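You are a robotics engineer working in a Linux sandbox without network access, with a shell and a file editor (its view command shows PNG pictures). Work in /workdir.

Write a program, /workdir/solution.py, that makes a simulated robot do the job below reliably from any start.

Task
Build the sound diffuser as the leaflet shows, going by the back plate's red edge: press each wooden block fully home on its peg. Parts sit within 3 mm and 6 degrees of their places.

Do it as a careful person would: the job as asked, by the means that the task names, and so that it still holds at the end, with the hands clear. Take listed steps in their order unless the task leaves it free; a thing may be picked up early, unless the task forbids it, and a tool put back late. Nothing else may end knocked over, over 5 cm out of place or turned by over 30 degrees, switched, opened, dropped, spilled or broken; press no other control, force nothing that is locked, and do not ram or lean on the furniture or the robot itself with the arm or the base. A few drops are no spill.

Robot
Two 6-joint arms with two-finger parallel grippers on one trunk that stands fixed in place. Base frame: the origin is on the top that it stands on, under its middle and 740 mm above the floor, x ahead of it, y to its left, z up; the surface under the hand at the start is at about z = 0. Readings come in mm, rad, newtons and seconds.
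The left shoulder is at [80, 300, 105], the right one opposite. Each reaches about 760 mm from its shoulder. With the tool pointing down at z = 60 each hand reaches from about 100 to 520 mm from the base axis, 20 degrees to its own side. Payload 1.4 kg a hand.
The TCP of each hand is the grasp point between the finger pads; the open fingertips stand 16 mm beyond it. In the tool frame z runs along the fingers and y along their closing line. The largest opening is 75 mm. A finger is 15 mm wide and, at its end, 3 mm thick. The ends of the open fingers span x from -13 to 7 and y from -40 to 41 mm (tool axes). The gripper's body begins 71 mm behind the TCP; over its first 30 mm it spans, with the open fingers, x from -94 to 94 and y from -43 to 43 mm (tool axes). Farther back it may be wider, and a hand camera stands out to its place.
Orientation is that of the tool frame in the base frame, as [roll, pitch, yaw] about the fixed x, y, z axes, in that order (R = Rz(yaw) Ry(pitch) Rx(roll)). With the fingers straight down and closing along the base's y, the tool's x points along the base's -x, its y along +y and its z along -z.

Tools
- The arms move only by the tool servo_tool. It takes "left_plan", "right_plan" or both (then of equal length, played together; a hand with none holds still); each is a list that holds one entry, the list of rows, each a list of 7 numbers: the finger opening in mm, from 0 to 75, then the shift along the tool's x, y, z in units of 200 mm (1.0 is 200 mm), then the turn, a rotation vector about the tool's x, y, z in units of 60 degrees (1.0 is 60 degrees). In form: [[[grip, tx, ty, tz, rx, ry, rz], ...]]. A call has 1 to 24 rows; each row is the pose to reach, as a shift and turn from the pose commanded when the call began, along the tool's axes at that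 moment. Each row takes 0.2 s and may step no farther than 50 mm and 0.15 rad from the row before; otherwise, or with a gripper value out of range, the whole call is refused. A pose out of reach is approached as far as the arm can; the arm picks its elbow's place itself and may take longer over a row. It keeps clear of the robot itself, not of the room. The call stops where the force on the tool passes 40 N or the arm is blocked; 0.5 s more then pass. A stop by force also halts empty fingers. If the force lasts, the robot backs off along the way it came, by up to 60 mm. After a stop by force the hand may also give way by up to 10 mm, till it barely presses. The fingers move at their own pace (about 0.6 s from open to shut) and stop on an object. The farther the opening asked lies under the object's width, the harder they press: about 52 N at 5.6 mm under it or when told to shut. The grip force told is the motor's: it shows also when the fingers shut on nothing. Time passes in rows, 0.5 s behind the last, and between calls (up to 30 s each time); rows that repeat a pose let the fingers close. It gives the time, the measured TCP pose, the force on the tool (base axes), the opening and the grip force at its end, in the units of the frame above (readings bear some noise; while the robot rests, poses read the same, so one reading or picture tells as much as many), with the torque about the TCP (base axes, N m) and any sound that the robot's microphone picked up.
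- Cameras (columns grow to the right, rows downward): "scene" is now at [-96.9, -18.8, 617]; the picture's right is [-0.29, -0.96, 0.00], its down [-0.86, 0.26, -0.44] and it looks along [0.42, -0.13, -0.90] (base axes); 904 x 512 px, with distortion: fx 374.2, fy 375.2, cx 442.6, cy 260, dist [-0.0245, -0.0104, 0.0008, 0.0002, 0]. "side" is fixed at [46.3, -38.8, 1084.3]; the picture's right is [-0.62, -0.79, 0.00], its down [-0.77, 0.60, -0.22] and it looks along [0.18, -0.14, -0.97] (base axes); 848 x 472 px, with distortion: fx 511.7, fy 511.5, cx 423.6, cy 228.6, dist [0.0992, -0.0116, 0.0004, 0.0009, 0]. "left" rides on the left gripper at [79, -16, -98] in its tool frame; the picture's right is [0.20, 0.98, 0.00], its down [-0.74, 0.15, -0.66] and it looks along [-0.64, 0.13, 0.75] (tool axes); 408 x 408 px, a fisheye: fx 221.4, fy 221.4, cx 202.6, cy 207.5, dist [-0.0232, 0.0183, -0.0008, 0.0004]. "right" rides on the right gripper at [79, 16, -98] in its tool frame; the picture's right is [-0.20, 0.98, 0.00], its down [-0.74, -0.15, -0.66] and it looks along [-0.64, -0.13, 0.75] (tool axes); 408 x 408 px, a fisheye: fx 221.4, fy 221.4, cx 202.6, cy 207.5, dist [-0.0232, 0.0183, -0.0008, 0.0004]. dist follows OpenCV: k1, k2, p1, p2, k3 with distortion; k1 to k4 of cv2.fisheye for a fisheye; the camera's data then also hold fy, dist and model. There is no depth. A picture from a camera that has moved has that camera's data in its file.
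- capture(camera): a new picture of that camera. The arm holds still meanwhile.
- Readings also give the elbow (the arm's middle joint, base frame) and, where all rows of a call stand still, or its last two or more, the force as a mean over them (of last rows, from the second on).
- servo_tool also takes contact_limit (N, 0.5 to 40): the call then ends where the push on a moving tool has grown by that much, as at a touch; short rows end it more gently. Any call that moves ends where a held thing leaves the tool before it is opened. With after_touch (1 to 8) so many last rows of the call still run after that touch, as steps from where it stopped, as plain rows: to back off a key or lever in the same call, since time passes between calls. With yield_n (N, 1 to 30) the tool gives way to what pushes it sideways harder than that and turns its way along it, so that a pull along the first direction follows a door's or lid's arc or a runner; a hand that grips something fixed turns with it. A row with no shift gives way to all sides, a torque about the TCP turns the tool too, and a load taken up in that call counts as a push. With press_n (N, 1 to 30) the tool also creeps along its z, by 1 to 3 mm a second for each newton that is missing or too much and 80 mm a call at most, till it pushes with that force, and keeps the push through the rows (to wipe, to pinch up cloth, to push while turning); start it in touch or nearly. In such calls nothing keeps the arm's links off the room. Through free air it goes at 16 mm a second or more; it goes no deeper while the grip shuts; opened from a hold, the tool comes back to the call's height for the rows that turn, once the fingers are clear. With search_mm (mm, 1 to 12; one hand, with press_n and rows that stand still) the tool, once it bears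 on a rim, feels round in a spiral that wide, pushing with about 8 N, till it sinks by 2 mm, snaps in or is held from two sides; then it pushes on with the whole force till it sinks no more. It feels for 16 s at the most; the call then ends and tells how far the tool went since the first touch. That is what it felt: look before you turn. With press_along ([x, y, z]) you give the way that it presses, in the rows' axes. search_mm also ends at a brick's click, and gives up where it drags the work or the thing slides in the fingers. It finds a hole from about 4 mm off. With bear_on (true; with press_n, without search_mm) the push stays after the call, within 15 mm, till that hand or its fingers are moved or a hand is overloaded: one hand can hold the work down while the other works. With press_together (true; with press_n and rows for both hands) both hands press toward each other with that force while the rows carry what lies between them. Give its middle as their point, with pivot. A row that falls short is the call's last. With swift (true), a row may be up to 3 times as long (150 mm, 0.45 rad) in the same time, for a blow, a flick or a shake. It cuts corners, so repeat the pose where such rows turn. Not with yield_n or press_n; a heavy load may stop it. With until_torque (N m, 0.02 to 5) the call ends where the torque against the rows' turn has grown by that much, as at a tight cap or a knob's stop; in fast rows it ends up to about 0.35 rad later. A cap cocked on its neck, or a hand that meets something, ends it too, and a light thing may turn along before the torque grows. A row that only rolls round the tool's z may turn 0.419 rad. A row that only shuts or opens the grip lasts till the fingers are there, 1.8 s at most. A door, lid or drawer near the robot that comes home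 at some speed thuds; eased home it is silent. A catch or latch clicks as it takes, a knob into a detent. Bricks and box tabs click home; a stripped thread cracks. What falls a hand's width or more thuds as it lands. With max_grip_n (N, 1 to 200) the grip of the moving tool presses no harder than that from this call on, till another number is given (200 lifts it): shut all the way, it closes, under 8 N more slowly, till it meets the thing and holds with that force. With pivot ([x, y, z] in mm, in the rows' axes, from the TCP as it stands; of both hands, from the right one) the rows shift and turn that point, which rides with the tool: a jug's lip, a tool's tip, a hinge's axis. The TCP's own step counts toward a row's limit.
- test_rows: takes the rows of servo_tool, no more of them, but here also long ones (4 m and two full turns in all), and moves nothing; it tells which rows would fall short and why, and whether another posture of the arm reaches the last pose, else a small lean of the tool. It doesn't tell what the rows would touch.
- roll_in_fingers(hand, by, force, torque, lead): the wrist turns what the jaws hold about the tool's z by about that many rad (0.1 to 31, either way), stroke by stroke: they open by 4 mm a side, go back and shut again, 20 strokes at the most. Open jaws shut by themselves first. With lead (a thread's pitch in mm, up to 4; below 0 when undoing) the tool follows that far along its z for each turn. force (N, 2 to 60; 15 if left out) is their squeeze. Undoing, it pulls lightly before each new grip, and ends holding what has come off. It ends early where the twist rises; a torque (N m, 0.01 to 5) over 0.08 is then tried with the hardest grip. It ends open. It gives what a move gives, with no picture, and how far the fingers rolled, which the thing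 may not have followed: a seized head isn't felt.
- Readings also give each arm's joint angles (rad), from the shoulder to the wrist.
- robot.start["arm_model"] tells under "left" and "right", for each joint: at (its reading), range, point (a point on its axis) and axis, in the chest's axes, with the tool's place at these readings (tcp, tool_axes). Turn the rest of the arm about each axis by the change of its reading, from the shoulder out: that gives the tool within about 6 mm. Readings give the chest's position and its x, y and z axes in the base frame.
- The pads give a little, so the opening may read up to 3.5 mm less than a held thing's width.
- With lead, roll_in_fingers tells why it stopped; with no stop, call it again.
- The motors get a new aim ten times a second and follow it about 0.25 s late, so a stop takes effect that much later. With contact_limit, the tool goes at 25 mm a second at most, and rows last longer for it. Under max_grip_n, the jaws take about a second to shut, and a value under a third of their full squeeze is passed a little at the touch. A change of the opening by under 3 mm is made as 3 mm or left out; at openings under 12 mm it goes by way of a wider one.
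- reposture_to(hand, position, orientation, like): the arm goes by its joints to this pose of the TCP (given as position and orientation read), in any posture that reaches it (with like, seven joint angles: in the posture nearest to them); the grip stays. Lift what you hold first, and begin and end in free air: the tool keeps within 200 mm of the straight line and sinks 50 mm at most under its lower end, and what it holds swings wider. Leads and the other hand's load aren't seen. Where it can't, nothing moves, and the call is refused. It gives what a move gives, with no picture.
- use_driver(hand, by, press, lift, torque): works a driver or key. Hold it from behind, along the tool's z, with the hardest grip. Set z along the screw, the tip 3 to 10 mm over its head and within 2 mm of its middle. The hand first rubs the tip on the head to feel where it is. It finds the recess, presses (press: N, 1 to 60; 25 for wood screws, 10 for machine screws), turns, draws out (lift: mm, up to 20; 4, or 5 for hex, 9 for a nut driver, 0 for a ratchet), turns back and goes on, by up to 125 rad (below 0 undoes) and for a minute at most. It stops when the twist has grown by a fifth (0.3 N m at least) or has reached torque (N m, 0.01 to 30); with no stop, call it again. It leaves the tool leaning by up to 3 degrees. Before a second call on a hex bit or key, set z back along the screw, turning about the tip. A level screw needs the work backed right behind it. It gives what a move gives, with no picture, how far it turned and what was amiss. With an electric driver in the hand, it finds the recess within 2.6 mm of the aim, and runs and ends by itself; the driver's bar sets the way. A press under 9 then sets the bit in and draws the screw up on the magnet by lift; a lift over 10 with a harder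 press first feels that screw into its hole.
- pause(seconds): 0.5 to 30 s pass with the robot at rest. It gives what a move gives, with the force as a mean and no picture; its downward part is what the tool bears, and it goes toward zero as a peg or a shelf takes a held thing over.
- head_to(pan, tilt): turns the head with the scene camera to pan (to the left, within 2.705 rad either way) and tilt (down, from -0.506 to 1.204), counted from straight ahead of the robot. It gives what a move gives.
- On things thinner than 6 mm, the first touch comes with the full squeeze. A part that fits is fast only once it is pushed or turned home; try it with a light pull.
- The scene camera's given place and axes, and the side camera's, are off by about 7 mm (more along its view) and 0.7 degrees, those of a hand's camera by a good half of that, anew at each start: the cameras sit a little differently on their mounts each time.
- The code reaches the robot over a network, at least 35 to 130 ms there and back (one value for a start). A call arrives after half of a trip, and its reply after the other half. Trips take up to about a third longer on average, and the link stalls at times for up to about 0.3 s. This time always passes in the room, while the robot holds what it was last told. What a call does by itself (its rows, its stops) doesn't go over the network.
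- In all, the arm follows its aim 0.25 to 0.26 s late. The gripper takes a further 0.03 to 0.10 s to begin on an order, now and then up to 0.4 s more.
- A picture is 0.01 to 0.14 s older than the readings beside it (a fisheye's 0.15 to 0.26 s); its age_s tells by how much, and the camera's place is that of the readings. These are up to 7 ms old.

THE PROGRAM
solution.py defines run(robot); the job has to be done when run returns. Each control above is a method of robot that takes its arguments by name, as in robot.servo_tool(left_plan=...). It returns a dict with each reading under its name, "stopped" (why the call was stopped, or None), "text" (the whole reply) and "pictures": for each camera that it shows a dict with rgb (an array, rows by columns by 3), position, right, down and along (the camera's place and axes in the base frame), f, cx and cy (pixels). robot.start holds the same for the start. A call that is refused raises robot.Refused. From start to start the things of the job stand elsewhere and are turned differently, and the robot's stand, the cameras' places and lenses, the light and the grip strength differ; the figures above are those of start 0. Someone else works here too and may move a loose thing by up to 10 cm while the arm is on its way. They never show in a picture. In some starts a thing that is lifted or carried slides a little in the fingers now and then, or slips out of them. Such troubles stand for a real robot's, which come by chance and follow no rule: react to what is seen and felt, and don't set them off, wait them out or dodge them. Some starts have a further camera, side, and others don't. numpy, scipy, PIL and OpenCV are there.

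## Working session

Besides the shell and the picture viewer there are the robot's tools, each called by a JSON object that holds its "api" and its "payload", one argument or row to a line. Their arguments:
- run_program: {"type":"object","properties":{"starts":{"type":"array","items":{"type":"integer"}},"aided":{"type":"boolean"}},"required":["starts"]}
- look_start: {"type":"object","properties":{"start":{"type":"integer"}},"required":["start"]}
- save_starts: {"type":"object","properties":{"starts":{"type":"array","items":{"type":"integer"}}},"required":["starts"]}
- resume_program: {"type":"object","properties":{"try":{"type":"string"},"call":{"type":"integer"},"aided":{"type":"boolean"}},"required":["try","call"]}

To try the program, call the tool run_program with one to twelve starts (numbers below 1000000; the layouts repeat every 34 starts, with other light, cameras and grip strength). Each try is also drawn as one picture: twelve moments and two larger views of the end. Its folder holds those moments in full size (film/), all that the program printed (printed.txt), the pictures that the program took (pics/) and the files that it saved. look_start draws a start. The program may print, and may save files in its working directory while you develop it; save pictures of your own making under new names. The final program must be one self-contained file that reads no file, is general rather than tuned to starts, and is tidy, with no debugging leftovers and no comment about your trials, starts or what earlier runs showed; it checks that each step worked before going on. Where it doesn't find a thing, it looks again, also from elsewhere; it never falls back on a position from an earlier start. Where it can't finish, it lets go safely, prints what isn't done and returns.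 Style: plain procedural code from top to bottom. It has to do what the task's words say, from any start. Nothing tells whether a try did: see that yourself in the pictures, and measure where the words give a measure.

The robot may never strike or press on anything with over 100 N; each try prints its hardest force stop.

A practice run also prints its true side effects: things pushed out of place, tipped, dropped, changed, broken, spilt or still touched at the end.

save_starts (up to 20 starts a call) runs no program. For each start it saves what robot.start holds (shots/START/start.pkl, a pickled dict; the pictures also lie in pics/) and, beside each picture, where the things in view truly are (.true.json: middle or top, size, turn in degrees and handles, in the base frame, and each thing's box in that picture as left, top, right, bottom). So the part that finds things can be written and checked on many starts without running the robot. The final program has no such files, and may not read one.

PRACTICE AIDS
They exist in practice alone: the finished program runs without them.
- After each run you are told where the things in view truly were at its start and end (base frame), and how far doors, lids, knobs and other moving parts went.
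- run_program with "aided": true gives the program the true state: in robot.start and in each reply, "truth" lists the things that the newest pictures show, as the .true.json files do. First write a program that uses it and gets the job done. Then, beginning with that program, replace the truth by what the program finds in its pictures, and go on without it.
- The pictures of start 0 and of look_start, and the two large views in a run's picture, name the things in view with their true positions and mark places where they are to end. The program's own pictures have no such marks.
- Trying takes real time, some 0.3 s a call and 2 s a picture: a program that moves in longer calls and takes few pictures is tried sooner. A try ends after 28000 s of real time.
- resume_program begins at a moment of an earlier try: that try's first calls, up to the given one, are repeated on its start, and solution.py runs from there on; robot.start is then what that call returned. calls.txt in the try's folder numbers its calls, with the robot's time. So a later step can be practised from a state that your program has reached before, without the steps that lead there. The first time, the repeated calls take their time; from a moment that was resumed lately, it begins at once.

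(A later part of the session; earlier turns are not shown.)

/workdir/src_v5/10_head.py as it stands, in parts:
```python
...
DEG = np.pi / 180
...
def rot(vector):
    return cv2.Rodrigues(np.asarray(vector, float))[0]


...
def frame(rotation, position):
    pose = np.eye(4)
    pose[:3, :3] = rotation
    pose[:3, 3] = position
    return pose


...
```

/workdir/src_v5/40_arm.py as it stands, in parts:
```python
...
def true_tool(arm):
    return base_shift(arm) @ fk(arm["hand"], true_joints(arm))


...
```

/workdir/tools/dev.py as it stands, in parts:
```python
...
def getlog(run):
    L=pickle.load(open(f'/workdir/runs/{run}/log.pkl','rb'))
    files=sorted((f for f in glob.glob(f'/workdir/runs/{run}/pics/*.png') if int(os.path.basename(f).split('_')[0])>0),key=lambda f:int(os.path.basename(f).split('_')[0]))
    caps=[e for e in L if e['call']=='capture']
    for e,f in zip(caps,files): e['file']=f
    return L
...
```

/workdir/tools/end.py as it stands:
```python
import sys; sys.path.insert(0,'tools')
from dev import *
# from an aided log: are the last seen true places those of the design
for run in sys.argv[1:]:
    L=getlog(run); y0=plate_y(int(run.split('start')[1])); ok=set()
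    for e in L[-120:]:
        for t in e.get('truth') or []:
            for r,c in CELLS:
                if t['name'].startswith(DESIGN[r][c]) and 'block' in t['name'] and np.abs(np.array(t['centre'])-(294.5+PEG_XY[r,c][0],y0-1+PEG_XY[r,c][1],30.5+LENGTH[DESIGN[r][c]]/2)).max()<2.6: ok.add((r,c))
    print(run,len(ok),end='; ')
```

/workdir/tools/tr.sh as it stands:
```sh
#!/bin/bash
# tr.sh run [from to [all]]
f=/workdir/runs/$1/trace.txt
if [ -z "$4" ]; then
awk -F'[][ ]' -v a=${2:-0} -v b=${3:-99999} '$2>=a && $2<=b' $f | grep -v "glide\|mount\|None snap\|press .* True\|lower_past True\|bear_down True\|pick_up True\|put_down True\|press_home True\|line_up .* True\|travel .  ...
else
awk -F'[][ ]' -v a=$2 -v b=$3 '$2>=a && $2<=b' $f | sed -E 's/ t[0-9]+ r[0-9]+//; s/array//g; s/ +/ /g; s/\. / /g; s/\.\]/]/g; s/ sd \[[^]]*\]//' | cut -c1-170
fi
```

{"api": "run_program", "payload": {
  "starts": [46,47,50,51,53,55,56,59,60,83],
  "aided": true
}}

```text
start 46: the program ran to its end; ended at 926 s after 684 calls; force stops 0; side effects: none; picture: runs/021_start46/film.png
truly, at the start (base frame, mm): orange diffuser block middle [410.0, -441.0, 37.0], turned -128.0 degrees; brown diffuser block middle [284.0, 9.0, 33.0], turned 20.0 degrees; beige diffuser block middle [269.0, -329.0, 25.0], turned -88.0 degrees; teal diffuser block middle [112.0, 9.0, 21.0], turned -178.0 degrees; teal diffuser block middle [284.0, 116.0, 33.0], turned 58.0 degrees; beige diffuser block middle [197.0, -327.0, 25.0], turned -92.0 degrees; brown diffuser block middle [270.0, -407.0, 62.0], turned -94.0 degrees; orange diffuser block middle [194.0, 98.0, 37.0], turned -26.0 degrees; brown diffuser block middle [294.0, -479.0, 33.0], turned -40.0 degrees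; orange diffuser block middle [193.0, -487.0, 37.0], turned -89.0 degrees; beige diffuser block middle [347.0, -22.0, 25.0], turned -92.0 degrees; beige diffuser block middle [368.0, -328.0, 25.0], turned 126.0 degrees; teal diffuser block middle [389.0, 75.0, 33.0], turned -134.0 degrees; brown diffuser block middle [195.0, 169.0, 62.0], turned -88.0 degrees; teal diffuser block middle [193.0, -409.0, 50.0], turned -91.0 degrees; orange t-shirt middle [306.0, -685.0, 36.0], its own corners (two of the hem, then the upper outer ends) [[310.0, -764.0, 5.0], [302.0, -692.0, 5.0], [404.0, -636.0, 5.0], [229.0, -740.0, 5.0]], the middle of its top edge [329.0, -601.0, 9.0], 20% lying open
truly, at the end (base frame, mm): orange diffuser block middle [317.0, -183.0, 55.0], turned 0.0 degrees; brown diffuser block middle [272.0, -183.0, 80.0], turned 90.0 degrees; beige diffuser block middle [317.0, -228.0, 43.0], turned 90.0 degrees; teal diffuser block middle [227.0, -228.0, 68.0], turned 90.0 degrees; teal diffuser block middle [272.0, -93.0, 68.0], turned 91.0 degrees; beige diffuser block middle [227.0, -183.0, 43.0], turned 0.0 degrees; brown diffuser block middle [317.0, -93.0, 80.0], turned -90.0 degrees; orange diffuser block middle [272.0, -228.0, 55.0], turned -90.0 degrees; brown diffuser block middle [227.0, -138.0, 80.0], turned -180.0 degrees; orange diffuser block middle [227.0, -93.0, 55.0], turned 90.0 degrees; beige diffuser block middle [272.0, -138.0, 43.0], turned -179.0 degrees; beige diffuser block middle [362.0, -93.0, 43.0], turned -180.0 degrees; teal diffuser block middle [362.0, -228.0, 68.0], turned 90.0 degrees; brown diffuser block middle [362.0, -183.0, 80.0], turned 180.0 degrees; teal diffuser block middle [362.0, -138.0, 68.0], turned -90.0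 degrees; orange t-shirt middle [306.0, -685.0, 36.0], its own corners (two of the hem, then the upper outer ends) [[310.0, -764.0, 5.0], [302.0, -692.0, 5.0], [404.0, -636.0, 5.0], [229.0, -740.0, 5.0]], the middle of its top edge [329.0, -601.0, 9.0], 20% lying open

start 47: the program ran to its end; ended at 831 s after 662 calls; force stops 0; side effects: none; picture: runs/021_start47/film.png
truly, at the start (base frame, mm): orange diffuser block middle [425.0, -461.0, 37.0], turned -29.0 degrees; brown diffuser block middle [269.0, 8.0, 62.0], turned -87.0 degrees; beige diffuser block middle [269.0, -329.0, 25.0], turned -88.0 degrees; teal diffuser block middle [197.0, 7.0, 50.0], turned -86.0 degrees; teal diffuser block middle [268.0, 136.0, 33.0], turned -21.0 degrees; beige diffuser block middle [197.0, -327.0, 25.0], turned -92.0 degrees; brown diffuser block middle [270.0, -407.0, 62.0], turned -94.0 degrees; orange diffuser block middle [161.0, 75.0, 37.0], turned 69.0 degrees; brown diffuser block middle [313.0, -483.0, 33.0], turned 131.0 degrees; orange diffuser block middle [193.0, -487.0, 37.0], turned -89.0 degrees; beige diffuser block middle [345.0, 9.0, 25.0], turned -91.0 degrees; beige diffuser block middle [367.0, -336.0, 25.0], turned 158.0 degrees; teal diffuser block middle [358.0, 123.0, 33.0], turned -42.0 degrees; brown diffuser block middle [139.0, 156.0, 30.0], turned 180.0 degrees; teal diffuser block middle [176.0, -397.0, 33.0], turned -176.0 degrees; diffuser back plate middle [306.0, -160.0, 27.0], turned -90.0 degrees
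truly, at the end (base frame, mm): orange diffuser block middle [318.0, -183.0, 55.0], turned 90.0 degrees; brown diffuser block middle [363.0, -183.0, 80.0], turned -180.0 degrees; beige diffuser block middle [318.0, -228.0, 43.0], turned 90.0 degrees; teal diffuser block middle [363.0, -138.0, 68.0], turned -90.0 degrees; teal diffuser block middle [272.0, -93.0, 68.0], turned 90.0 degrees; beige diffuser block middle [273.0, -138.0, 43.0], turned -179.0 degrees; brown diffuser block middle [317.0, -93.0, 80.0], turned -90.0 degrees; orange diffuser block middle [273.0, -228.0, 55.0], turned 0.0 degrees; brown diffuser block middle [228.0, -138.0, 80.0], turned 90.0 degrees; orange diffuser block middle [227.0, -93.0, 55.0], turned 90.0 degrees; beige diffuser block middle [228.0, -183.0, 43.0], turned -90.0 degrees; beige diffuser block middle [362.0, -93.0, 43.0], turned -180.0 degrees; teal diffuser block middle [363.0, -228.0, 68.0], turned 90.0 degrees; brown diffuser block middle [273.0, -183.0, 80.0], turned 90.0 degrees; teal diffuser block middle [228.0, -228.0, 68.0], turned 90.0 degrees; orange t-shirt middle [306.0, -685.0, 36.0], its own corners (two of the hem, then the upper outer ends) [[310.0, -764.0, 5.0], [302.0, -692.0, 5.0], [404.0, -636.0, 5.0], [229.0, -740.0, 5.0]], the middle of its top edge [329.0, -601.0, 9.0], 20% lying open

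start 50: the program ran to its end; ended at 876 s after 689 calls; force stops 0; side effects: none; picture: runs/021_start50/film.png
truly, at the start (base frame, mm): orange diffuser block middle [426.0, -466.0, 37.0], turned -139.0 degrees; brown diffuser block middle [271.0, -5.0, 33.0], turned 177.0 degrees; beige diffuser block middle [280.0, -321.0, 25.0], turned -166.0 degrees; teal diffuser block middle [197.0, 7.0, 50.0], turned -86.0 degrees; teal diffuser block middle [267.0, 71.0, 33.0], turned 170.0 degrees; beige diffuser block middle [168.0, -340.0, 25.0], turned -151.0 degrees; brown diffuser block middle [316.0, -406.0, 33.0], turned -108.0 degrees; orange diffuser block middle [187.0, 103.0, 37.0], turned -126.0 degrees; brown diffuser block middle [271.0, -489.0, 62.0], turned -89.0 degrees; orange diffuser block middle [123.0, -505.0, 21.0], turned -65.0 degrees; beige diffuser block middle [427.0, 1.0, 25.0], turned -11.0 degrees; beige diffuser block middle [393.0, -378.0, 25.0], turned -115.0 degrees; teal diffuser block middle [355.0, 71.0, 33.0], turned -114.0 degrees; brown diffuser block middle [195.0, 169.0, 62.0], turned -88.0 degrees; teal diffuser block middle [193.0, -409.0, 50.0], turned -91.0 degrees; orange t-shirt middle [306.0, -685.0, 36.0], its own corners (two of the hem, then the upper outer ends) [[310.0, -764.0, 5.0], [302.0, -692.0, 5.0], [404.0, -636.0, 5.0], [229.0, -740.0, 5.0]], the middle of its top edge [329.0, -601.0, 9.0], 20% lying open
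truly, at the end (base frame, mm): orange diffuser block middle [317.0, -183.0, 55.0], turned -90.0 degrees; brown diffuser block middle [272.0, -183.0, 80.0], turned 0.0 degrees; beige diffuser block middle [272.0, -138.0, 43.0], turned -180.0 degrees; teal diffuser block middle [362.0, -138.0, 68.0], turned -180.0 degrees; teal diffuser block middle [272.0, -93.0, 68.0], turned 1.0 degrees; beige diffuser block middle [227.0, -183.0, 43.0], turned -89.0 degrees; brown diffuser block middle [227.0, -138.0, 80.0], turned -180.0 degrees; orange diffuser block middle [272.0, -228.0, 55.0], turned 180.0 degrees; brown diffuser block middle [362.0, -183.0, 80.0], turned 1.0 degrees; orange diffuser block middle [227.0, -93.0, 55.0], turned 180.0 degrees; beige diffuser block middle [317.0, -228.0, 43.0], turned -90.0 degrees; beige diffuser block middle [362.0, -93.0, 43.0], turned -89.0 degrees; teal diffuser block middle [227.0, -228.0, 68.0], turned 0.0 degrees; brown diffuser block middle [317.0, -93.0, 80.0], turned -180.0 degrees; teal diffuser block middle [362.0, -228.0, 68.0], turned 0.0 degrees; orange t-shirt middle [306.0, -685.0, 36.0], its own corners (two of the hem, then the upper outer ends) [[310.0, -764.0, 5.0], [302.0, -692.0, 5.0], [404.0, -636.0, 5.0], [229.0, -740.0, 5.0]], the middle of its top edge [329.0, -601.0, 9.0], 20% lying open

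start 51: the program ran to its end; ended at 1231 s after 864 calls; force stops 0; side effects: none; picture: runs/021_start51/film.png
truly, at the start (base frame, mm): orange diffuser block middle [378.0, -457.0, 37.0], turned 15.0 degrees; brown diffuser block middle [281.0, 44.0, 33.0], turned 43.0 degrees; beige diffuser block middle [284.0, -313.0, 25.0], turned -123.0 degrees; teal diffuser block middle [188.0, -16.0, 33.0], turned 170.0 degrees; teal diffuser block middle [294.0, 153.0, 33.0], turned 153.0 degrees; beige diffuser block middle [181.0, -326.0, 25.0], turned -157.0 degrees; brown diffuser block middle [270.0, -407.0, 62.0], turned -94.0 degrees; orange diffuser block middle [195.0, 89.0, 37.0], turned -89.0 degrees; brown diffuser block middle [271.0, -489.0, 62.0], turned -89.0 degrees; orange diffuser block middle [122.0, -462.0, 21.0], turned 160.0 degrees; beige diffuser block middle [371.0, 24.0, 25.0], turned -113.0 degrees; beige diffuser block middle [420.0, -355.0, 25.0], turned -79.0 degrees; teal diffuser block middle [389.0, 139.0, 33.0], turned 144.0 degrees; brown diffuser block middle [195.0, 169.0, 62.0], turned -88.0 degrees; teal diffuser block middle [193.0, -409.0, 50.0], turned -91.0 degrees; orange t-shirt middle [306.0, -685.0, 36.0], its own corners (two of the hem, then the upper outer ends) [[310.0, -764.0, 5.0], [302.0, -692.0, 5.0], [404.0, -636.0, 5.0], [229.0, -740.0, 5.0]], the middle of its top edge [329.0, -601.0, 9.0], 20% lying open
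truly, at the end (base frame, mm): orange diffuser block middle [273.0, -228.0, 55.0], turned -90.0 degrees; brown diffuser block middle [228.0, -138.0, 80.0], turned 0.0 degrees; beige diffuser block middle [363.0, -92.0, 43.0], turned -180.0 degrees; teal diffuser block middle [228.0, -228.0, 68.0], turned -179.0 degrees; teal diffuser block middle [273.0, -93.0, 68.0], turned 0.0 degrees; beige diffuser block middle [228.0, -183.0, 43.0], turned -90.0 degrees; brown diffuser block middle [363.0, -182.0, 80.0], turned -90.0 degrees; orange diffuser block middle [318.0, -183.0, 55.0], turned -90.0 degrees; brown diffuser block middle [273.0, -183.0, 80.0], turned -90.0 degrees; orange diffuser block middle [228.0, -93.0, 55.0], turned -180.0 degrees; beige diffuser block middle [273.0, -138.0, 43.0], turned -180.0 degrees; beige diffuser block middle [318.0, -228.0, 43.0], turned -90.0 degrees; teal diffuser block middle [363.0, -227.0, 68.0], turned 1.0 degrees; brown diffuser block middle [318.0, -93.0, 80.0], turned -180.0 degrees; teal diffuser block middle [363.0, -137.0, 68.0], turned -91.0 degrees; orange t-shirt middle [306.0, -685.0, 36.0], its own corners (two of the hem, then the upper outer ends) [[310.0, -764.0, 5.0], [302.0, -692.0, 5.0], [404.0, -636.0, 5.0], [229.0, -740.0, 5.0]], the middle of its top edge [329.0, -601.0, 9.0], 20% lying open

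start 53: the program ran to its end; ended at 950 s after 733 calls; force stops 0; side effects: none; picture: runs/021_start53/film.png
truly, at the start (base frame, mm): orange diffuser block middle [422.0, -454.0, 37.0], turned 39.0 degrees; brown diffuser block middle [270.0, 27.0, 33.0], turned 15.0 degrees; beige diffuser block middle [253.0, -327.0, 25.0], turned -179.0 degrees; teal diffuser block middle [188.0, 7.0, 33.0], turned -84.0 degrees; teal diffuser block middle [276.0, 132.0, 33.0], turned -173.0 degrees; beige diffuser block middle [197.0, -327.0, 25.0], turned -92.0 degrees; brown diffuser block middle [270.0, -407.0, 62.0], turned -94.0 degrees; orange diffuser block middle [195.0, 89.0, 37.0], turned -89.0 degrees; brown diffuser block middle [303.0, -474.0, 33.0], turned 164.0 degrees; orange diffuser block middle [193.0, -487.0, 37.0], turned -89.0 degrees; beige diffuser block middle [375.0, 0.0, 25.0], turned 177.0 degrees; beige diffuser block middle [392.0, -328.0, 25.0], turned 88.0 degrees; teal diffuser block middle [419.0, 63.0, 33.0], turned 13.0 degrees; brown diffuser block middle [162.0, 150.0, 33.0], turned 177.0 degrees; teal diffuser block middle [193.0, -409.0, 50.0], turned -91.0 degrees; orange t-shirt middle [306.0, -685.0, 36.0], its own corners (two of the hem, then the upper outer ends) [[310.0, -764.0, 5.0], [302.0, -692.0, 5.0], [404.0, -636.0, 5.0], [229.0, -740.0, 5.0]], the middle of its top edge [329.0, -601.0, 9.0], 20% lying open
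truly, at the end (base frame, mm): orange diffuser block middle [318.0, -183.0, 55.0], turned -180.0 degrees; brown diffuser block middle [228.0, -138.0, 80.0], turned 90.0 degrees; beige diffuser block middle [273.0, -138.0, 43.0], turned -90.0 degrees; teal diffuser block middle [228.0, -228.0, 68.0], turned -90.0 degrees; teal diffuser block middle [363.0, -228.0, 68.0], turned 0.0 degrees; beige diffuser block middle [228.0, -183.0, 43.0], turned -180.0 degrees; brown diffuser block middle [363.0, -183.0, 80.0], turned -90.0 degrees; orange diffuser block middle [273.0, -228.0, 55.0], turned 180.0 degrees; brown diffuser block middle [317.0, -93.0, 80.0], turned 90.0 degrees; orange diffuser block middle [227.0, -93.0, 55.0], turned 91.0 degrees; beige diffuser block middle [318.0, -228.0, 43.0], turned 91.0 degrees; beige diffuser block middle [362.0, -93.0, 43.0], turned 90.0 degrees; teal diffuser block middle [272.0, -93.0, 68.0], turned 0.0 degrees; brown diffuser block middle [273.0, -183.0, 80.0], turned 1.0 degrees; teal diffuser block middle [363.0, -138.0, 68.0], turned -91.0 degrees; orange t-shirt middle [306.0, -685.0, 36.0], its own corners (two of the hem, then the upper outer ends) [[310.0, -764.0, 5.0], [302.0, -692.0, 5.0], [404.0, -636.0, 5.0], [229.0, -740.0, 5.0]], the middle of its top edge [329.0, -601.0, 9.0], 20% lying open

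start 55: the program ran to its end; ended at 995 s after 724 calls; force stops 0; side effects: none; picture: runs/021_start55/film.png
truly, at the start (base frame, mm): orange diffuser block middle [378.0, -416.0, 37.0], turned -162.0 degrees; brown diffuser block middle [271.0, -8.0, 33.0], turned -177.0 degrees; beige diffuser block middle [269.0, -329.0, 25.0], turned -88.0 degrees; teal diffuser block middle [197.0, 7.0, 50.0], turned -86.0 degrees; teal diffuser block middle [257.0, 98.0, 33.0], turned -165.0 degrees; beige diffuser block middle [197.0, -327.0, 25.0], turned -92.0 degrees; brown diffuser block middle [232.0, -414.0, 33.0], turned 69.0 degrees; orange diffuser block middle [195.0, 89.0, 37.0], turned -88.0 degrees; brown diffuser block middle [271.0, -489.0, 62.0], turned -89.0 degrees; orange diffuser block middle [163.0, -468.0, 37.0], turned -89.0 degrees; beige diffuser block middle [418.0, -15.0, 25.0], turned 142.0 degrees; beige diffuser block middle [374.0, -302.0, 25.0], turned 25.0 degrees; teal diffuser block middle [429.0, 130.0, 33.0], turned 7.0 degrees; brown diffuser block middle [195.0, 169.0, 62.0], turned -88.0 degrees; teal diffuser block middle [148.0, -398.0, 30.0], turned -180.0 degrees; diffuser leaflet middle [565.0, -188.0, 133.0], turned -90.0 degrees
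truly, at the end (base frame, mm): orange diffuser block middle [318.0, -183.0, 55.0], turned -90.0 degrees; brown diffuser block middle [228.0, -138.0, 80.0], turned 90.0 degrees; beige diffuser block middle [273.0, -138.0, 43.0], turned -90.0 degrees; teal diffuser block middle [363.0, -138.0, 68.0], turned -180.0 degrees; teal diffuser block middle [363.0, -228.0, 68.0], turned 90.0 degrees; beige diffuser block middle [228.0, -183.0, 43.0], turned 179.0 degrees; brown diffuser block middle [273.0, -183.0, 80.0], turned 90.0 degrees; orange diffuser block middle [227.0, -93.0, 55.0], turned 0.0 degrees; brown diffuser block middle [363.0, -183.0, 80.0], turned 0.0 degrees; orange diffuser block middle [273.0, -228.0, 55.0], turned 0.0 degrees; beige diffuser block middle [318.0, -228.0, 43.0], turned 90.0 degrees; beige diffuser block middle [362.0, -93.0, 43.0], turned 90.0 degrees; teal diffuser block middle [272.0, -93.0, 68.0], turned 90.0 degrees; brown diffuser block middle [317.0, -93.0, 80.0], turned -180.0 degrees; teal diffuser block middle [228.0, -228.0, 68.0], turned 0.0 degrees; orange t-shirt middle [306.0, -685.0, 36.0], its own corners (two of the hem, then the upper outer ends) [[310.0, -764.0, 5.0], [302.0, -692.0, 5.0], [404.0, -636.0, 5.0], [229.0, -740.0, 5.0]], the middle of its top edge [329.0, -601.0, 9.0], 20% lying open

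start 56: the program ran to its end; ended at 1230 s after 659 calls; force stops 0; side effects: none; picture: runs/021_start56/film.png
truly, at the start (base frame, mm): orange diffuser block middle [386.0, -415.0, 37.0], turned 23.0 degrees; brown diffuser block middle [269.0, 58.0, 62.0], turned -87.0 degrees; beige diffuser block middle [264.0, -296.0, 25.0], turned -170.0 degrees; teal diffuser block middle [197.0, 57.0, 50.0], turned -86.0 degrees; teal diffuser block middle [312.0, 151.0, 33.0], turned -107.0 degrees; beige diffuser block middle [165.0, -261.0, 25.0], turned -164.0 degrees; brown diffuser block middle [308.0, -363.0, 33.0], turned 73.0 degrees; orange diffuser block middle [195.0, 139.0, 37.0], turned -89.0 degrees; brown diffuser block middle [271.0, -439.0, 62.0], turned -89.0 degrees; orange diffuser block middle [193.0, -437.0, 37.0], turned -89.0 degrees; beige diffuser block middle [361.0, 44.0, 25.0], turned -128.0 degrees; beige diffuser block middle [422.0, -262.0, 25.0], turned 139.0 degrees; teal diffuser block middle [378.0, 132.0, 33.0], turned 36.0 degrees; brown diffuser block middle [195.0, 219.0, 62.0], turned -88.0 degrees; teal diffuser block middle [186.0, -371.0, 33.0], turned -117.0 degrees; diffuser back plate middle [306.0, -110.0, 27.0], turned -90.0 degrees
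truly, at the end (base frame, mm): orange diffuser block middle [318.0, -133.0, 55.0], turned -180.0 degrees; brown diffuser block middle [270.0, 58.0, 62.0], turned -87.0 degrees; beige diffuser block middle [318.0, -178.0, 43.0], turned -179.0 degrees; teal diffuser block middle [363.0, -88.0, 68.0], turned -90.0 degrees; teal diffuser block middle [273.0, -43.0, 68.0], turned 0.0 degrees; beige diffuser block middle [228.0, -133.0, 43.0], turned -90.0 degrees; brown diffuser block middle [308.0, -363.0, 33.0], turned 70.0 degrees; orange diffuser block middle [273.0, -178.0, 55.0], turned -180.0 degrees; brown diffuser block middle [271.0, -439.0, 62.0], turned -89.0 degrees; orange diffuser block middle [228.0, -43.0, 55.0], turned 90.0 degrees; beige diffuser block middle [273.0, -88.0, 43.0], turned -179.0 degrees; beige diffuser block middle [363.0, -43.0, 43.0], turned 91.0 degrees; teal diffuser block middle [363.0, -178.0, 68.0], turned 90.0 degrees; brown diffuser block middle [195.0, 219.0, 62.0], turned -88.0 degrees; teal diffuser block middle [613.0, -427.0, 21.0], turned 58.0 degrees; orange t-shirt middle [306.0, -635.0, 36.0], its own corners (two of the hem, then the upper outer ends) [[310.0, -714.0, 5.0], [302.0, -642.0, 5.0], [404.0, -586.0, 5.0], [229.0, -690.0, 5.0]], the middle of its top edge [329.0, -551.0, 9.0], 20% lying open
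Not done: no block in (row, column) [(0, 2), (1, 0), (2, 2), (3, 1), (3, 3)]

start 59: the program ran to its end; ended at 808 s after 639 calls; force stops 0; side effects: none; picture: runs/021_start59/film.png
truly, at the start (base frame, mm): orange diffuser block middle [371.0, -439.0, 37.0], turned 72.0 degrees; brown diffuser block middle [249.0, -6.0, 33.0], turned -76.0 degrees; beige diffuser block middle [274.0, -304.0, 25.0], turned 11.0 degrees; teal diffuser block middle [119.0, -99.0, 21.0], turned 170.0 degrees; teal diffuser block middle [271.0, 88.0, 50.0], turned -92.0 degrees; beige diffuser block middle [180.0, -323.0, 25.0], turned 99.0 degrees; brown diffuser block middle [270.0, -407.0, 62.0], turned -94.0 degrees; orange diffuser block middle [195.0, 89.0, 37.0], turned -89.0 degrees; brown diffuser block middle [271.0, -489.0, 62.0], turned -89.0 degrees; orange diffuser block middle [123.0, -491.0, 21.0], turned 24.0 degrees; beige diffuser block middle [371.0, -1.0, 25.0], turned 127.0 degrees; beige diffuser block middle [366.0, -328.0, 25.0], turned -127.0 degrees; teal diffuser block middle [376.0, 73.0, 33.0], turned 119.0 degrees; brown diffuser block middle [190.0, 154.0, 33.0], turned -104.0 degrees; teal diffuser block middle [193.0, -409.0, 50.0], turned -91.0 degrees; orange t-shirt middle [306.0, -685.0, 36.0], its own corners (two of the hem, then the upper outer ends) [[310.0, -764.0, 5.0], [302.0, -692.0, 5.0], [404.0, -636.0, 5.0], [229.0, -740.0, 5.0]], the middle of its top edge [329.0, -601.0, 9.0], 20% lying open
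truly, at the end (base frame, mm): orange diffuser block middle [318.0, -183.0, 55.0], turned -90.0 degrees; brown diffuser block middle [228.0, -138.0, 80.0], turned 90.0 degrees; beige diffuser block middle [318.0, -228.0, 43.0], turned 91.0 degrees; teal diffuser block middle [228.0, -228.0, 68.0], turned -89.0 degrees; teal diffuser block middle [363.0, -138.0, 68.0], turned 180.0 degrees; beige diffuser block middle [228.0, -183.0, 43.0], turned -179.0 degrees; brown diffuser block middle [363.0, -183.0, 80.0], turned -90.0 degrees; orange diffuser block middle [273.0, -228.0, 55.0], turned -180.0 degrees; brown diffuser block middle [318.0, -93.0, 80.0], turned -90.0 degrees; orange diffuser block middle [228.0, -93.0, 55.0], turned 90.0 degrees; beige diffuser block middle [273.0, -138.0, 43.0], turned 90.0 degrees; beige diffuser block middle [363.0, -93.0, 43.0], turned -90.0 degrees; teal diffuser block middle [273.0, -93.0, 68.0], turned 1.0 degrees; brown diffuser block middle [273.0, -183.0, 80.0], turned 91.0 degrees; teal diffuser block middle [363.0, -228.0, 68.0], turned -90.0 degrees; orange t-shirt middle [306.0, -685.0, 36.0], its own corners (two of the hem, then the upper outer ends) [[310.0, -764.0, 5.0], [302.0, -692.0, 5.0], [404.0, -636.0, 5.0], [229.0, -740.0, 5.0]], the middle of its top edge [329.0, -601.0, 9.0], 20% lying open

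start 60: the program ran to its end; ended at 930 s after 669 calls; force stops 0; side effects: none; picture: runs/021_start60/film.png
truly, at the start (base frame, mm): orange diffuser block middle [345.0, -410.0, 37.0], turned -93.0 degrees; brown diffuser block middle [269.0, 8.0, 62.0], turned -87.0 degrees; beige diffuser block middle [291.0, -322.0, 25.0], turned -101.0 degrees; teal diffuser block middle [193.0, -7.0, 33.0], turned -170.0 degrees; teal diffuser block middle [271.0, 88.0, 50.0], turned -92.0 degrees; beige diffuser block middle [178.0, -310.0, 25.0], turned -120.0 degrees; brown diffuser block middle [270.0, -407.0, 62.0], turned -94.0 degrees; orange diffuser block middle [177.0, 110.0, 37.0], turned -90.0 degrees; brown diffuser block middle [314.0, -478.0, 33.0], turned -46.0 degrees; orange diffuser block middle [201.0, -476.0, 37.0], turned 84.0 degrees; beige diffuser block middle [345.0, -11.0, 25.0], turned -100.0 degrees; beige diffuser block middle [416.0, -307.0, 25.0], turned -71.0 degrees; teal diffuser block middle [428.0, 67.0, 33.0], turned 11.0 degrees; brown diffuser block middle [195.0, 169.0, 62.0], turned -88.0 degrees; teal diffuser block middle [173.0, -400.0, 33.0], turned -136.0 degrees; orange t-shirt middle [306.0, -685.0, 36.0], its own corners (two of the hem, then the upper outer ends) [[310.0, -764.0, 5.0], [302.0, -692.0, 5.0], [404.0, -636.0, 5.0], [229.0, -740.0, 5.0]], the middle of its top edge [329.0, -601.0, 9.0], 20% lying open
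truly, at the end (base frame, mm): orange diffuser block middle [227.0, -93.0, 55.0], turned -90.0 degrees; brown diffuser block middle [362.0, -183.0, 80.0], turned 180.0 degrees; beige diffuser block middle [317.0, -228.0, 43.0], turned -89.0 degrees; teal diffuser block middle [272.0, -93.0, 68.0], turned 0.0 degrees; teal diffuser block middle [362.0, -138.0, 68.0], turned -180.0 degrees; beige diffuser block middle [227.0, -183.0, 43.0], turned 90.0 degrees; brown diffuser block middle [317.0, -93.0, 80.0], turned -90.0 degrees; orange diffuser block middle [317.0, -183.0, 55.0], turned -90.0 degrees; brown diffuser block middle [227.0, -138.0, 80.0], turned -180.0 degrees; orange diffuser block middle [272.0, -228.0, 55.0], turned -179.0 degrees; beige diffuser block middle [272.0, -138.0, 43.0], turned 0.0 degrees; beige diffuser block middle [362.0, -93.0, 43.0], turned 0.0 degrees; teal diffuser block middle [362.0, -228.0, 68.0], turned 0.0 degrees; brown diffuser block middle [272.0, -183.0, 80.0], turned -180.0 degrees; teal diffuser block middle [227.0, -228.0, 68.0], turned 90.0 degrees; orange t-shirt middle [306.0, -685.0, 36.0], its own corners (two of the hem, then the upper outer ends) [[310.0, -764.0, 5.0], [302.0, -692.0, 5.0], [404.0, -636.0, 5.0], [229.0, -740.0, 5.0]], the middle of its top edge [329.0, -601.0, 9.0], 20% lying open

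start 83: the simulator could not run this start; take another
```

```bash
cd /workdir && R=$(ls runs | grep ^021) && python3 tools/end.py $R; echo; tools/tr.sh 021_start56 380 700 | cut -c1-190 | head -90
```

```text
021_start46 15; 021_start47 15; 021_start50 15; 021_start51 15; 021_start53 15; 021_start55 15; 021_start56 10; 021_start59 15; 021_start60 15; 
[384] PLAN (2, 0) teal [337 106 50] z [0 0 1] sock 8.0 right cost 0.6 lean 30 -> (2, 0) lean 30
[416] RETRY
[420] RETRY
[437] PLAN (3, 3) teal [ 199 -381 32] z [-0.3 -0.9 0 ] sock 1.3 right cost 3.0 lean 10 -> (([ 405., -432., 33]), ([0., 1., 0])) lean 10
[452] ! servo_tool ['follow', 'follow', 'follow', 'travel'] stopped in row 10 (right hand): the held thing left the tool; the commanded pose is now the measured one thud
[453] travel r False [ 405 -431 80] off [ 16.5 6.9 57 1.9 -14.4 -6.4]
[453] avoid False
[453] put_down False
[486] survey 7
[486] PLAN (3, 3) None
[505] survey 7
[505] PLAN (3, 3) None
[526] survey 7
[526] PLAN (3, 3) None
[551] survey 7
[551] PLAN (3, 3) None
[574] survey 7
[574] PLAN (3, 3) None
[594] survey 7
[594] PLAN (3, 3) None
[614] survey 7
[614] PLAN (3, 3) None
[634] survey 7
[634] PLAN (3, 3) None
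[658] survey 7
[659] END [(0, 0), (0, 1), (0, 3), (1, 2), (1, 3), (2, 0), (2, 1), (2, 3), (3, 0), (3, 2)]
```

```bash
cd /workdir && tools/tr.sh 021_start56 437 456 all | cut -c1-190; cat > /tmp/b.py <<'E'
exec(open('/workdir/tools/dev.py').read())
np.set_printoptions(precision=1)
L=getlog('021_start56'); h='right'
for i in range(444,460):
    e=L[i]
    job=L[i+1]['job']; arm=job['arms'][h]; T=true_tool(arm)
    ts=[(t['centre'],t['yaw'],t['tilt']) for t in e.get('truth') or [] if t['name'].startswith('teal') and t['centre'][1]<-250]
    print(i,e['call'],e['stack'][1:3],e.get('t'),T[:3,3],T[:3,2],'w',arm['width'],ts)
e=L[453]
arm=e['job']['arms'][h]
for j in (451,452,453):
    e=L[j]
    if e['call']!='servo_tool': continue
    arm=e['job']['arms'][h]
    P=[arm['aim']@frame(rot(np.array(r[4:])*60*DEG),np.array(r[1:4])*200) for r in e['kw'][h+'_plan'][0]]
    print(j,[p[:3,3].round().tolist() for p in P])
print(L[453]['text'][-700:])
caps=[i for i,e in enumerate(L) if e['call']=='capture' and 440<i<490]
print([(i,L[i]['kw']['camera']) for i in caps])
E
OMP_NUM_THREADS=1 python3 /tmp/b.py; cat src/55_survey.py
```

```text
[437] glide True off [ 1.3 0.5 -3.8 -0.6 0.3 -0.1] push [-0.1 0.5 -1 0.8 0.2 -0 ] F [-2 -4 -3]
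[437] press_home True
[437] PLAN (3, 3) teal [ 199 -381 32] z [-0.3 -0.9 0 ] sock 1.3 right cost 3.0 lean 10 -> (([ 405., -432., 33]), ([0., 1., 0])) lean 10
[441] travel r True [ 199 -382 120] off [-1.2 -0.8 1.2 -0.5 -0.3 -0.3]
[443] look r miss [-0.5 1.6 0 1 -0.6 0.2] sup 0.91/1 
[444] glide True off [-0 -1.2 -0.9 -0.1 0.6 -0.3] push [ 0.3 0.5 0.8 -0.5 -0.4 0.7] F [-2 -1 3]
[445] look r miss [ 0.2 0.1 -0.5 -0.2 -0.1 0 ] sup 0.90/1 
[446] glide True off [-0 0.4 -0.3 0.2 0.5 -0.5] push [ 0.4 0.5 0.7 -0.7 0.7 0.5] F [-1 -1 2]
[448] glide True off [ 0.1 3 -0.5 0.2 0.1 0.3] push [-0 -0.6 -1.3 1.4 0.6 0.2] F [-1 -0 -3]
[449] mount [0.3] [-9 -2 8.1 0.3 -0.3 0.1]
[449] pick_up True
[452] ! servo_tool ['follow', 'follow', 'follow', 'travel'] stopped in row 10 (right hand): the held thing left the tool; the commanded pose is now the measured one thud
[453] travel r False [ 405 -431 80] off [ 16.5 6.9 57 1.9 -14.4 -6.4]
[453] avoid False
[453] put_down False
[455] glide True off [-1.9 1.3 1 -0 -0 -0.1] push [-0.2 1.1 -1.2 1.9 0.1 0 ] F [-4 1 -3]
[455] let_go None
444 servo_tool ['follow', 'glide'] 610.7 [ 199.2 -383.    67.8] [ 0.   0.2 -1. ] w 60.3 [([185.0, -369.0, 33.0], -118.0, 90)]
445 capture ['look', 'pick_up'] None [ 199.2 -383.8   67.4] [ 0.1  0.2 -1. ] w 60.3 [([185.0, -369.0, 33.0], -118.0, 90)]
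446 servo_tool ['follow', 'glide'] 612.6 [ 199.1 -381.4   40.5] [ 0.   0.2 -1. ] w 60.3 [([185.0, -369.0, 33.0], -118.0, 90)]
447 servo_tool ['set_grip', 'pick_up'] 614.1 [ 199.2 -381.4   40.5] [ 0.   0.2 -1. ] w 41.4 [([186.0, -369.0, 33.0], -38.0, 90)]
448 servo_tool ['follow', 'glide'] 615.6 [ 199.3 -378.4  120. ] [ 0.   0.2 -1. ] w 41.4 [([184.0, -367.0, 112.0], 128.0, 90)]
449 capture ['pick_up', 'carry_out'] None [ 198.5 -377.6  120.1] [ 0.   0.2 -1. ] w 41.4 [([183.0, -366.0, 113.0], -54.0, 90)]
450 servo_tool ['follow', 'follow'] 618.9 [ 250.5 -332.8  145.2] [ 0.3  0.2 -0.9] w 41.4 [([238.0, -320.0, 140.0], -166.0, 79)]
451 servo_tool ['follow', 'follow'] 621.9 [ 316.5 -345.1  190.5] [ 0.5  0.2 -0.8] w 41.4 [([305.0, -334.0, 187.0], -163.0, 46)]
452 servo_tool ['follow', 'follow'] 624.9 [ 403.3 -380.4  311.8] [ 0.8 -0.  -0.6] w 41.4 [([392.0, -370.0, 312.0], -170.0, 61)]
453 servo_tool ['follow', 'follow'] 627.5 [ 421.2 -424.4  137.3] [ 0.2 -0.1 -1. ] w 0.0 [([613.0, -427.0, 21.0], 58.0, 90)]
454 servo_tool ['set_grip', 'let_go'] 628.7 [ 421.7 -423.7  137.7] [ 0.2 -0.1 -1. ] w 60.3 [([613.0, -427.0, 21.0], 58.0, 90)]
455 servo_tool ['follow', 'glide'] 629.7 [ 419.8 -422.4  178.7] [ 0.2 -0.1 -1. ] w 60.3 [([613.0, -427.0, 21.0], 58.0, 90)]
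456 reposture_to ['travel', 'park'] 630.6 [ 414.9 -421.9  177. ] [ 0.2 -0.1 -1. ] w 60.3 [([613.0, -427.0, 21.0], 58.0, 90)]
457 servo_tool ['follow', 'follow'] 634.2 [ 265.3 -552.8  189.2] [ 0.2 -0.3 -0.9] w 60.3 [([613.0, -427.0, 21.0], 58.0, 90)]
458 servo_tool ['follow', 'follow'] 637.9 [ 107.3 -577.2  200.1] [ 0.  -0.4 -0.9] w 60.3 [([613.0, -427.0, 21.0], 58.0, 90)]
459 capture ['survey', 'fill_cell'] None [ 107.3 -577.2  200.1] [ 0.  -0.4 -0.9] w 60.3 [([613.0, -427.0, 21.0], 58.0, 90)]
451 [[245.0, -322.0, 161.0], [249.0, -317.0, 163.0], [253.0, -311.0, 167.0], [257.0, -304.0, 171.0], [261.0, -299.0, 173.0], [268.0, -314.0, 169.0], [277.0, -321.0, 175.0], [285.0, -328.0, 182.0], [294.0, -334.0, 190.0], [303.0, -340.0, 198.0], [311.0, -343.0, 207.0], [310.0, -340.0, 207.0]]
452 [[316.0, -346.0, 213.0], [321.0, -351.0, 219.0], [331.0, -356.0, 228.0], [340.0, -361.0, 240.0], [350.0, -364.0, 253.0], [358.0, -367.0, 267.0], [367.0, -370.0, 281.0], [375.0, -371.0, 296.0], [383.0, -373.0, 312.0], [390.0, -373.0, 328.0], [395.0, -371.0, 343.0], [394.0, -369.0, 341.0]]
453 [[399.0, -374.0, 322.0], [404.0, -379.0, 303.0], [403.0, -382.0, 286.0], [403.0, -384.0, 270.0], [405.0, -398.0, 245.0], [407.0, -403.0, 220.0], [407.0, -409.0, 195.0], [406.0, -413.0, 170.0], [403.0, -418.0, 147.0], [398.0, -421.0, 124.0], [392.0, -425.0, 101.0], [385.0, -426.0, 79.0], [385.0, -425.0, 79.0], [385.0, -425.0, 79.0], [385.0, -425.0, 79.0]]
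les: [-0.367, -0.215, 0.0, 1.695, 1.21, 1.553, -0.009]
left_elbow: [25.9, 287.0, 363.2]
right_position: [409.1, -414.2, 145.7]
right_orientation: [-2.843, -0.117, -1.702]
right_contact_force: [0.3, 1.5, 2.1]
right_moment: [0.08, -0.07, -0.07]
right_width: 0.0
right_finger_force: 35.0
right_joint angles: [-0.148, 0.068, 0.0, 1.738, 1.033, 1.677, -1.621]
right_elbow: [97.8, -306.1, 368.1]
right joints allow a turn about the tool's z of: [3.84, -0.349]
chest position: [0.1, 0.3, 105.1]
chest axes: [[1.0, 0.0, 0.0], [0.0, 1.0, 0.0], [0.0, 0.0, 1.0]]
head pan, tilt: [-0.298, 1.052]
heard: thud
stopped in row 10 (right hand): the held thing left the tool; the commanded pose is now the measured one
[(443, 'right'), (445, 'right'), (449, 'right'), (459, 'scene'), (462, 'left'), (468, 'right'), (473, 'right'), (476, 'right'), (481, 'left'), (486, 'right'), (489, 'scene')]


SIDESTEPS = np.array([0 * EX] + [far * rot(way * DEG * EZ) @ EX for far in (12, 24) for way in range(0, 360, 30)])


def step_out(job, arm):
    """Where the robot's own body is close to the way up, lift the tool slantwise away from it."""
    tools = np.array([[shift(h * EZ + side * min(h / 25, 1)) @ true_tool(arm) for h in (8, 16, 25, 45, 70)]
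                      for side in SIDESTEPS])
    joints = joints_for(arm, tools).reshape(-1, 6)
    own = own_room(arm, joints, arm["width"], arm["held"]).reshape(len(tools), -1)
    room = arm_room(arm, joints, arm["width"], obstacles(job), arm["held"]).reshape(len(tools), -1)
    best = ((np.minimum(own, 14) + 2 * np.minimum(room, 4)).mean(1) - 0.05 * np.linalg.norm(SIDESTEPS, axis=1)).argmax()
    if best and own[0].min() < 10:
        glide(job, arm, tools[best, 2], 6, 1)


def rise(job, arm, height):
    """Lift the tool straight up by a height, or as far as the arm allows."""
    tool = true_tool(arm)
    tools = np.array([shift(h * EZ) @ tool for h in np.linspace(height, 0, 12)])
    able = reach_room(arm, joints_for(arm, tools)) > min(0.03, reach_room(arm, true_joints(arm)) - 0.01)
    return glide(job, arm, tools[able.argmax()], 25, 0)


def survey(job, views):
    """Find the loose blocks anew in the given views and in new ones from the head and from both hands."""
    job["surveyed"] = False
    for arm in job["arms"].values():
        if true_tool(arm)[2, 3] < 150:
            rise(job, arm, 170 - true_tool(arm)[2, 3])
        park(job, arm)
    scene = scene_view(job)
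    if scene:
        job["leaflet"], views = find_leaflet(scene, job["plate"]), views + [scene]
    job["blocks"] = find_blocks(job, views)
    for count, hand in enumerate(("left", "right", "right", "right", "left", "right")):
        views = next_lookout(job, job["arms"][hand], views)
        job["blocks"] = find_blocks(job, views)
        if count >= 2 and len(job["blocks"]) + len(job["done"]) == len(CELLS):
            break
    for block in job["blocks"]:
        for view in views:
            note_socket(view, block, built_boxes(job) + [b for b in job["blocks"] if b is not block])
    job["surveyed"] = True
    return views


def inspect_ends(job, block):
    """Look at an end of a block to learn where its socket is, and at other doubtful ends on the way."""
    blocks = [b for b in job["blocks"] if b["socket"] < 1]
    points, normals = (np.concatenate(part) for part in zip(*map(end_faces, blocks)))
    weights = np.repeat([1 if b is block else 0.25 for b in blocks], 2)
    worth, tool, arm = max([find_lookout(job, arm, points, normals, weights) + (arm,) for arm in job["arms"].values()],
                           key=lambda choice: choice[0] * (0.6 if is_parked(choice[2]) else 1))
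    block["inspected"] += 1
    if worth > 0 and park(job, other_arm(job, arm)) and travel(job, arm, tool):
        look(job, arm)


def begin(robot):
    """Find the back plate and the leaflet; None if they aren't to be seen."""
    job = {"robot": robot, "arms": {hand: make_arm(robot.start, hand) for hand in HANDS}, "plate": None,
           "blocks": [], "done": [], "unsure": [], "avoid": [], "snaps": 0, "surveyed": False,
           "random": np.random.default_rng(0)}
    for pan, tilt in ((-0.3, 1.05), (0.1, 1.1), (-0.6, 1.0), (0.5, 1.0), (0.0, 0.8)):
        take_readings(job, robot.head_to(pan=pan, tilt=tilt))
        view = scene_view(job)
        if view:
            job["leaflet"] = find_leaflet(view, job["plate"])
            return job
    return None
```

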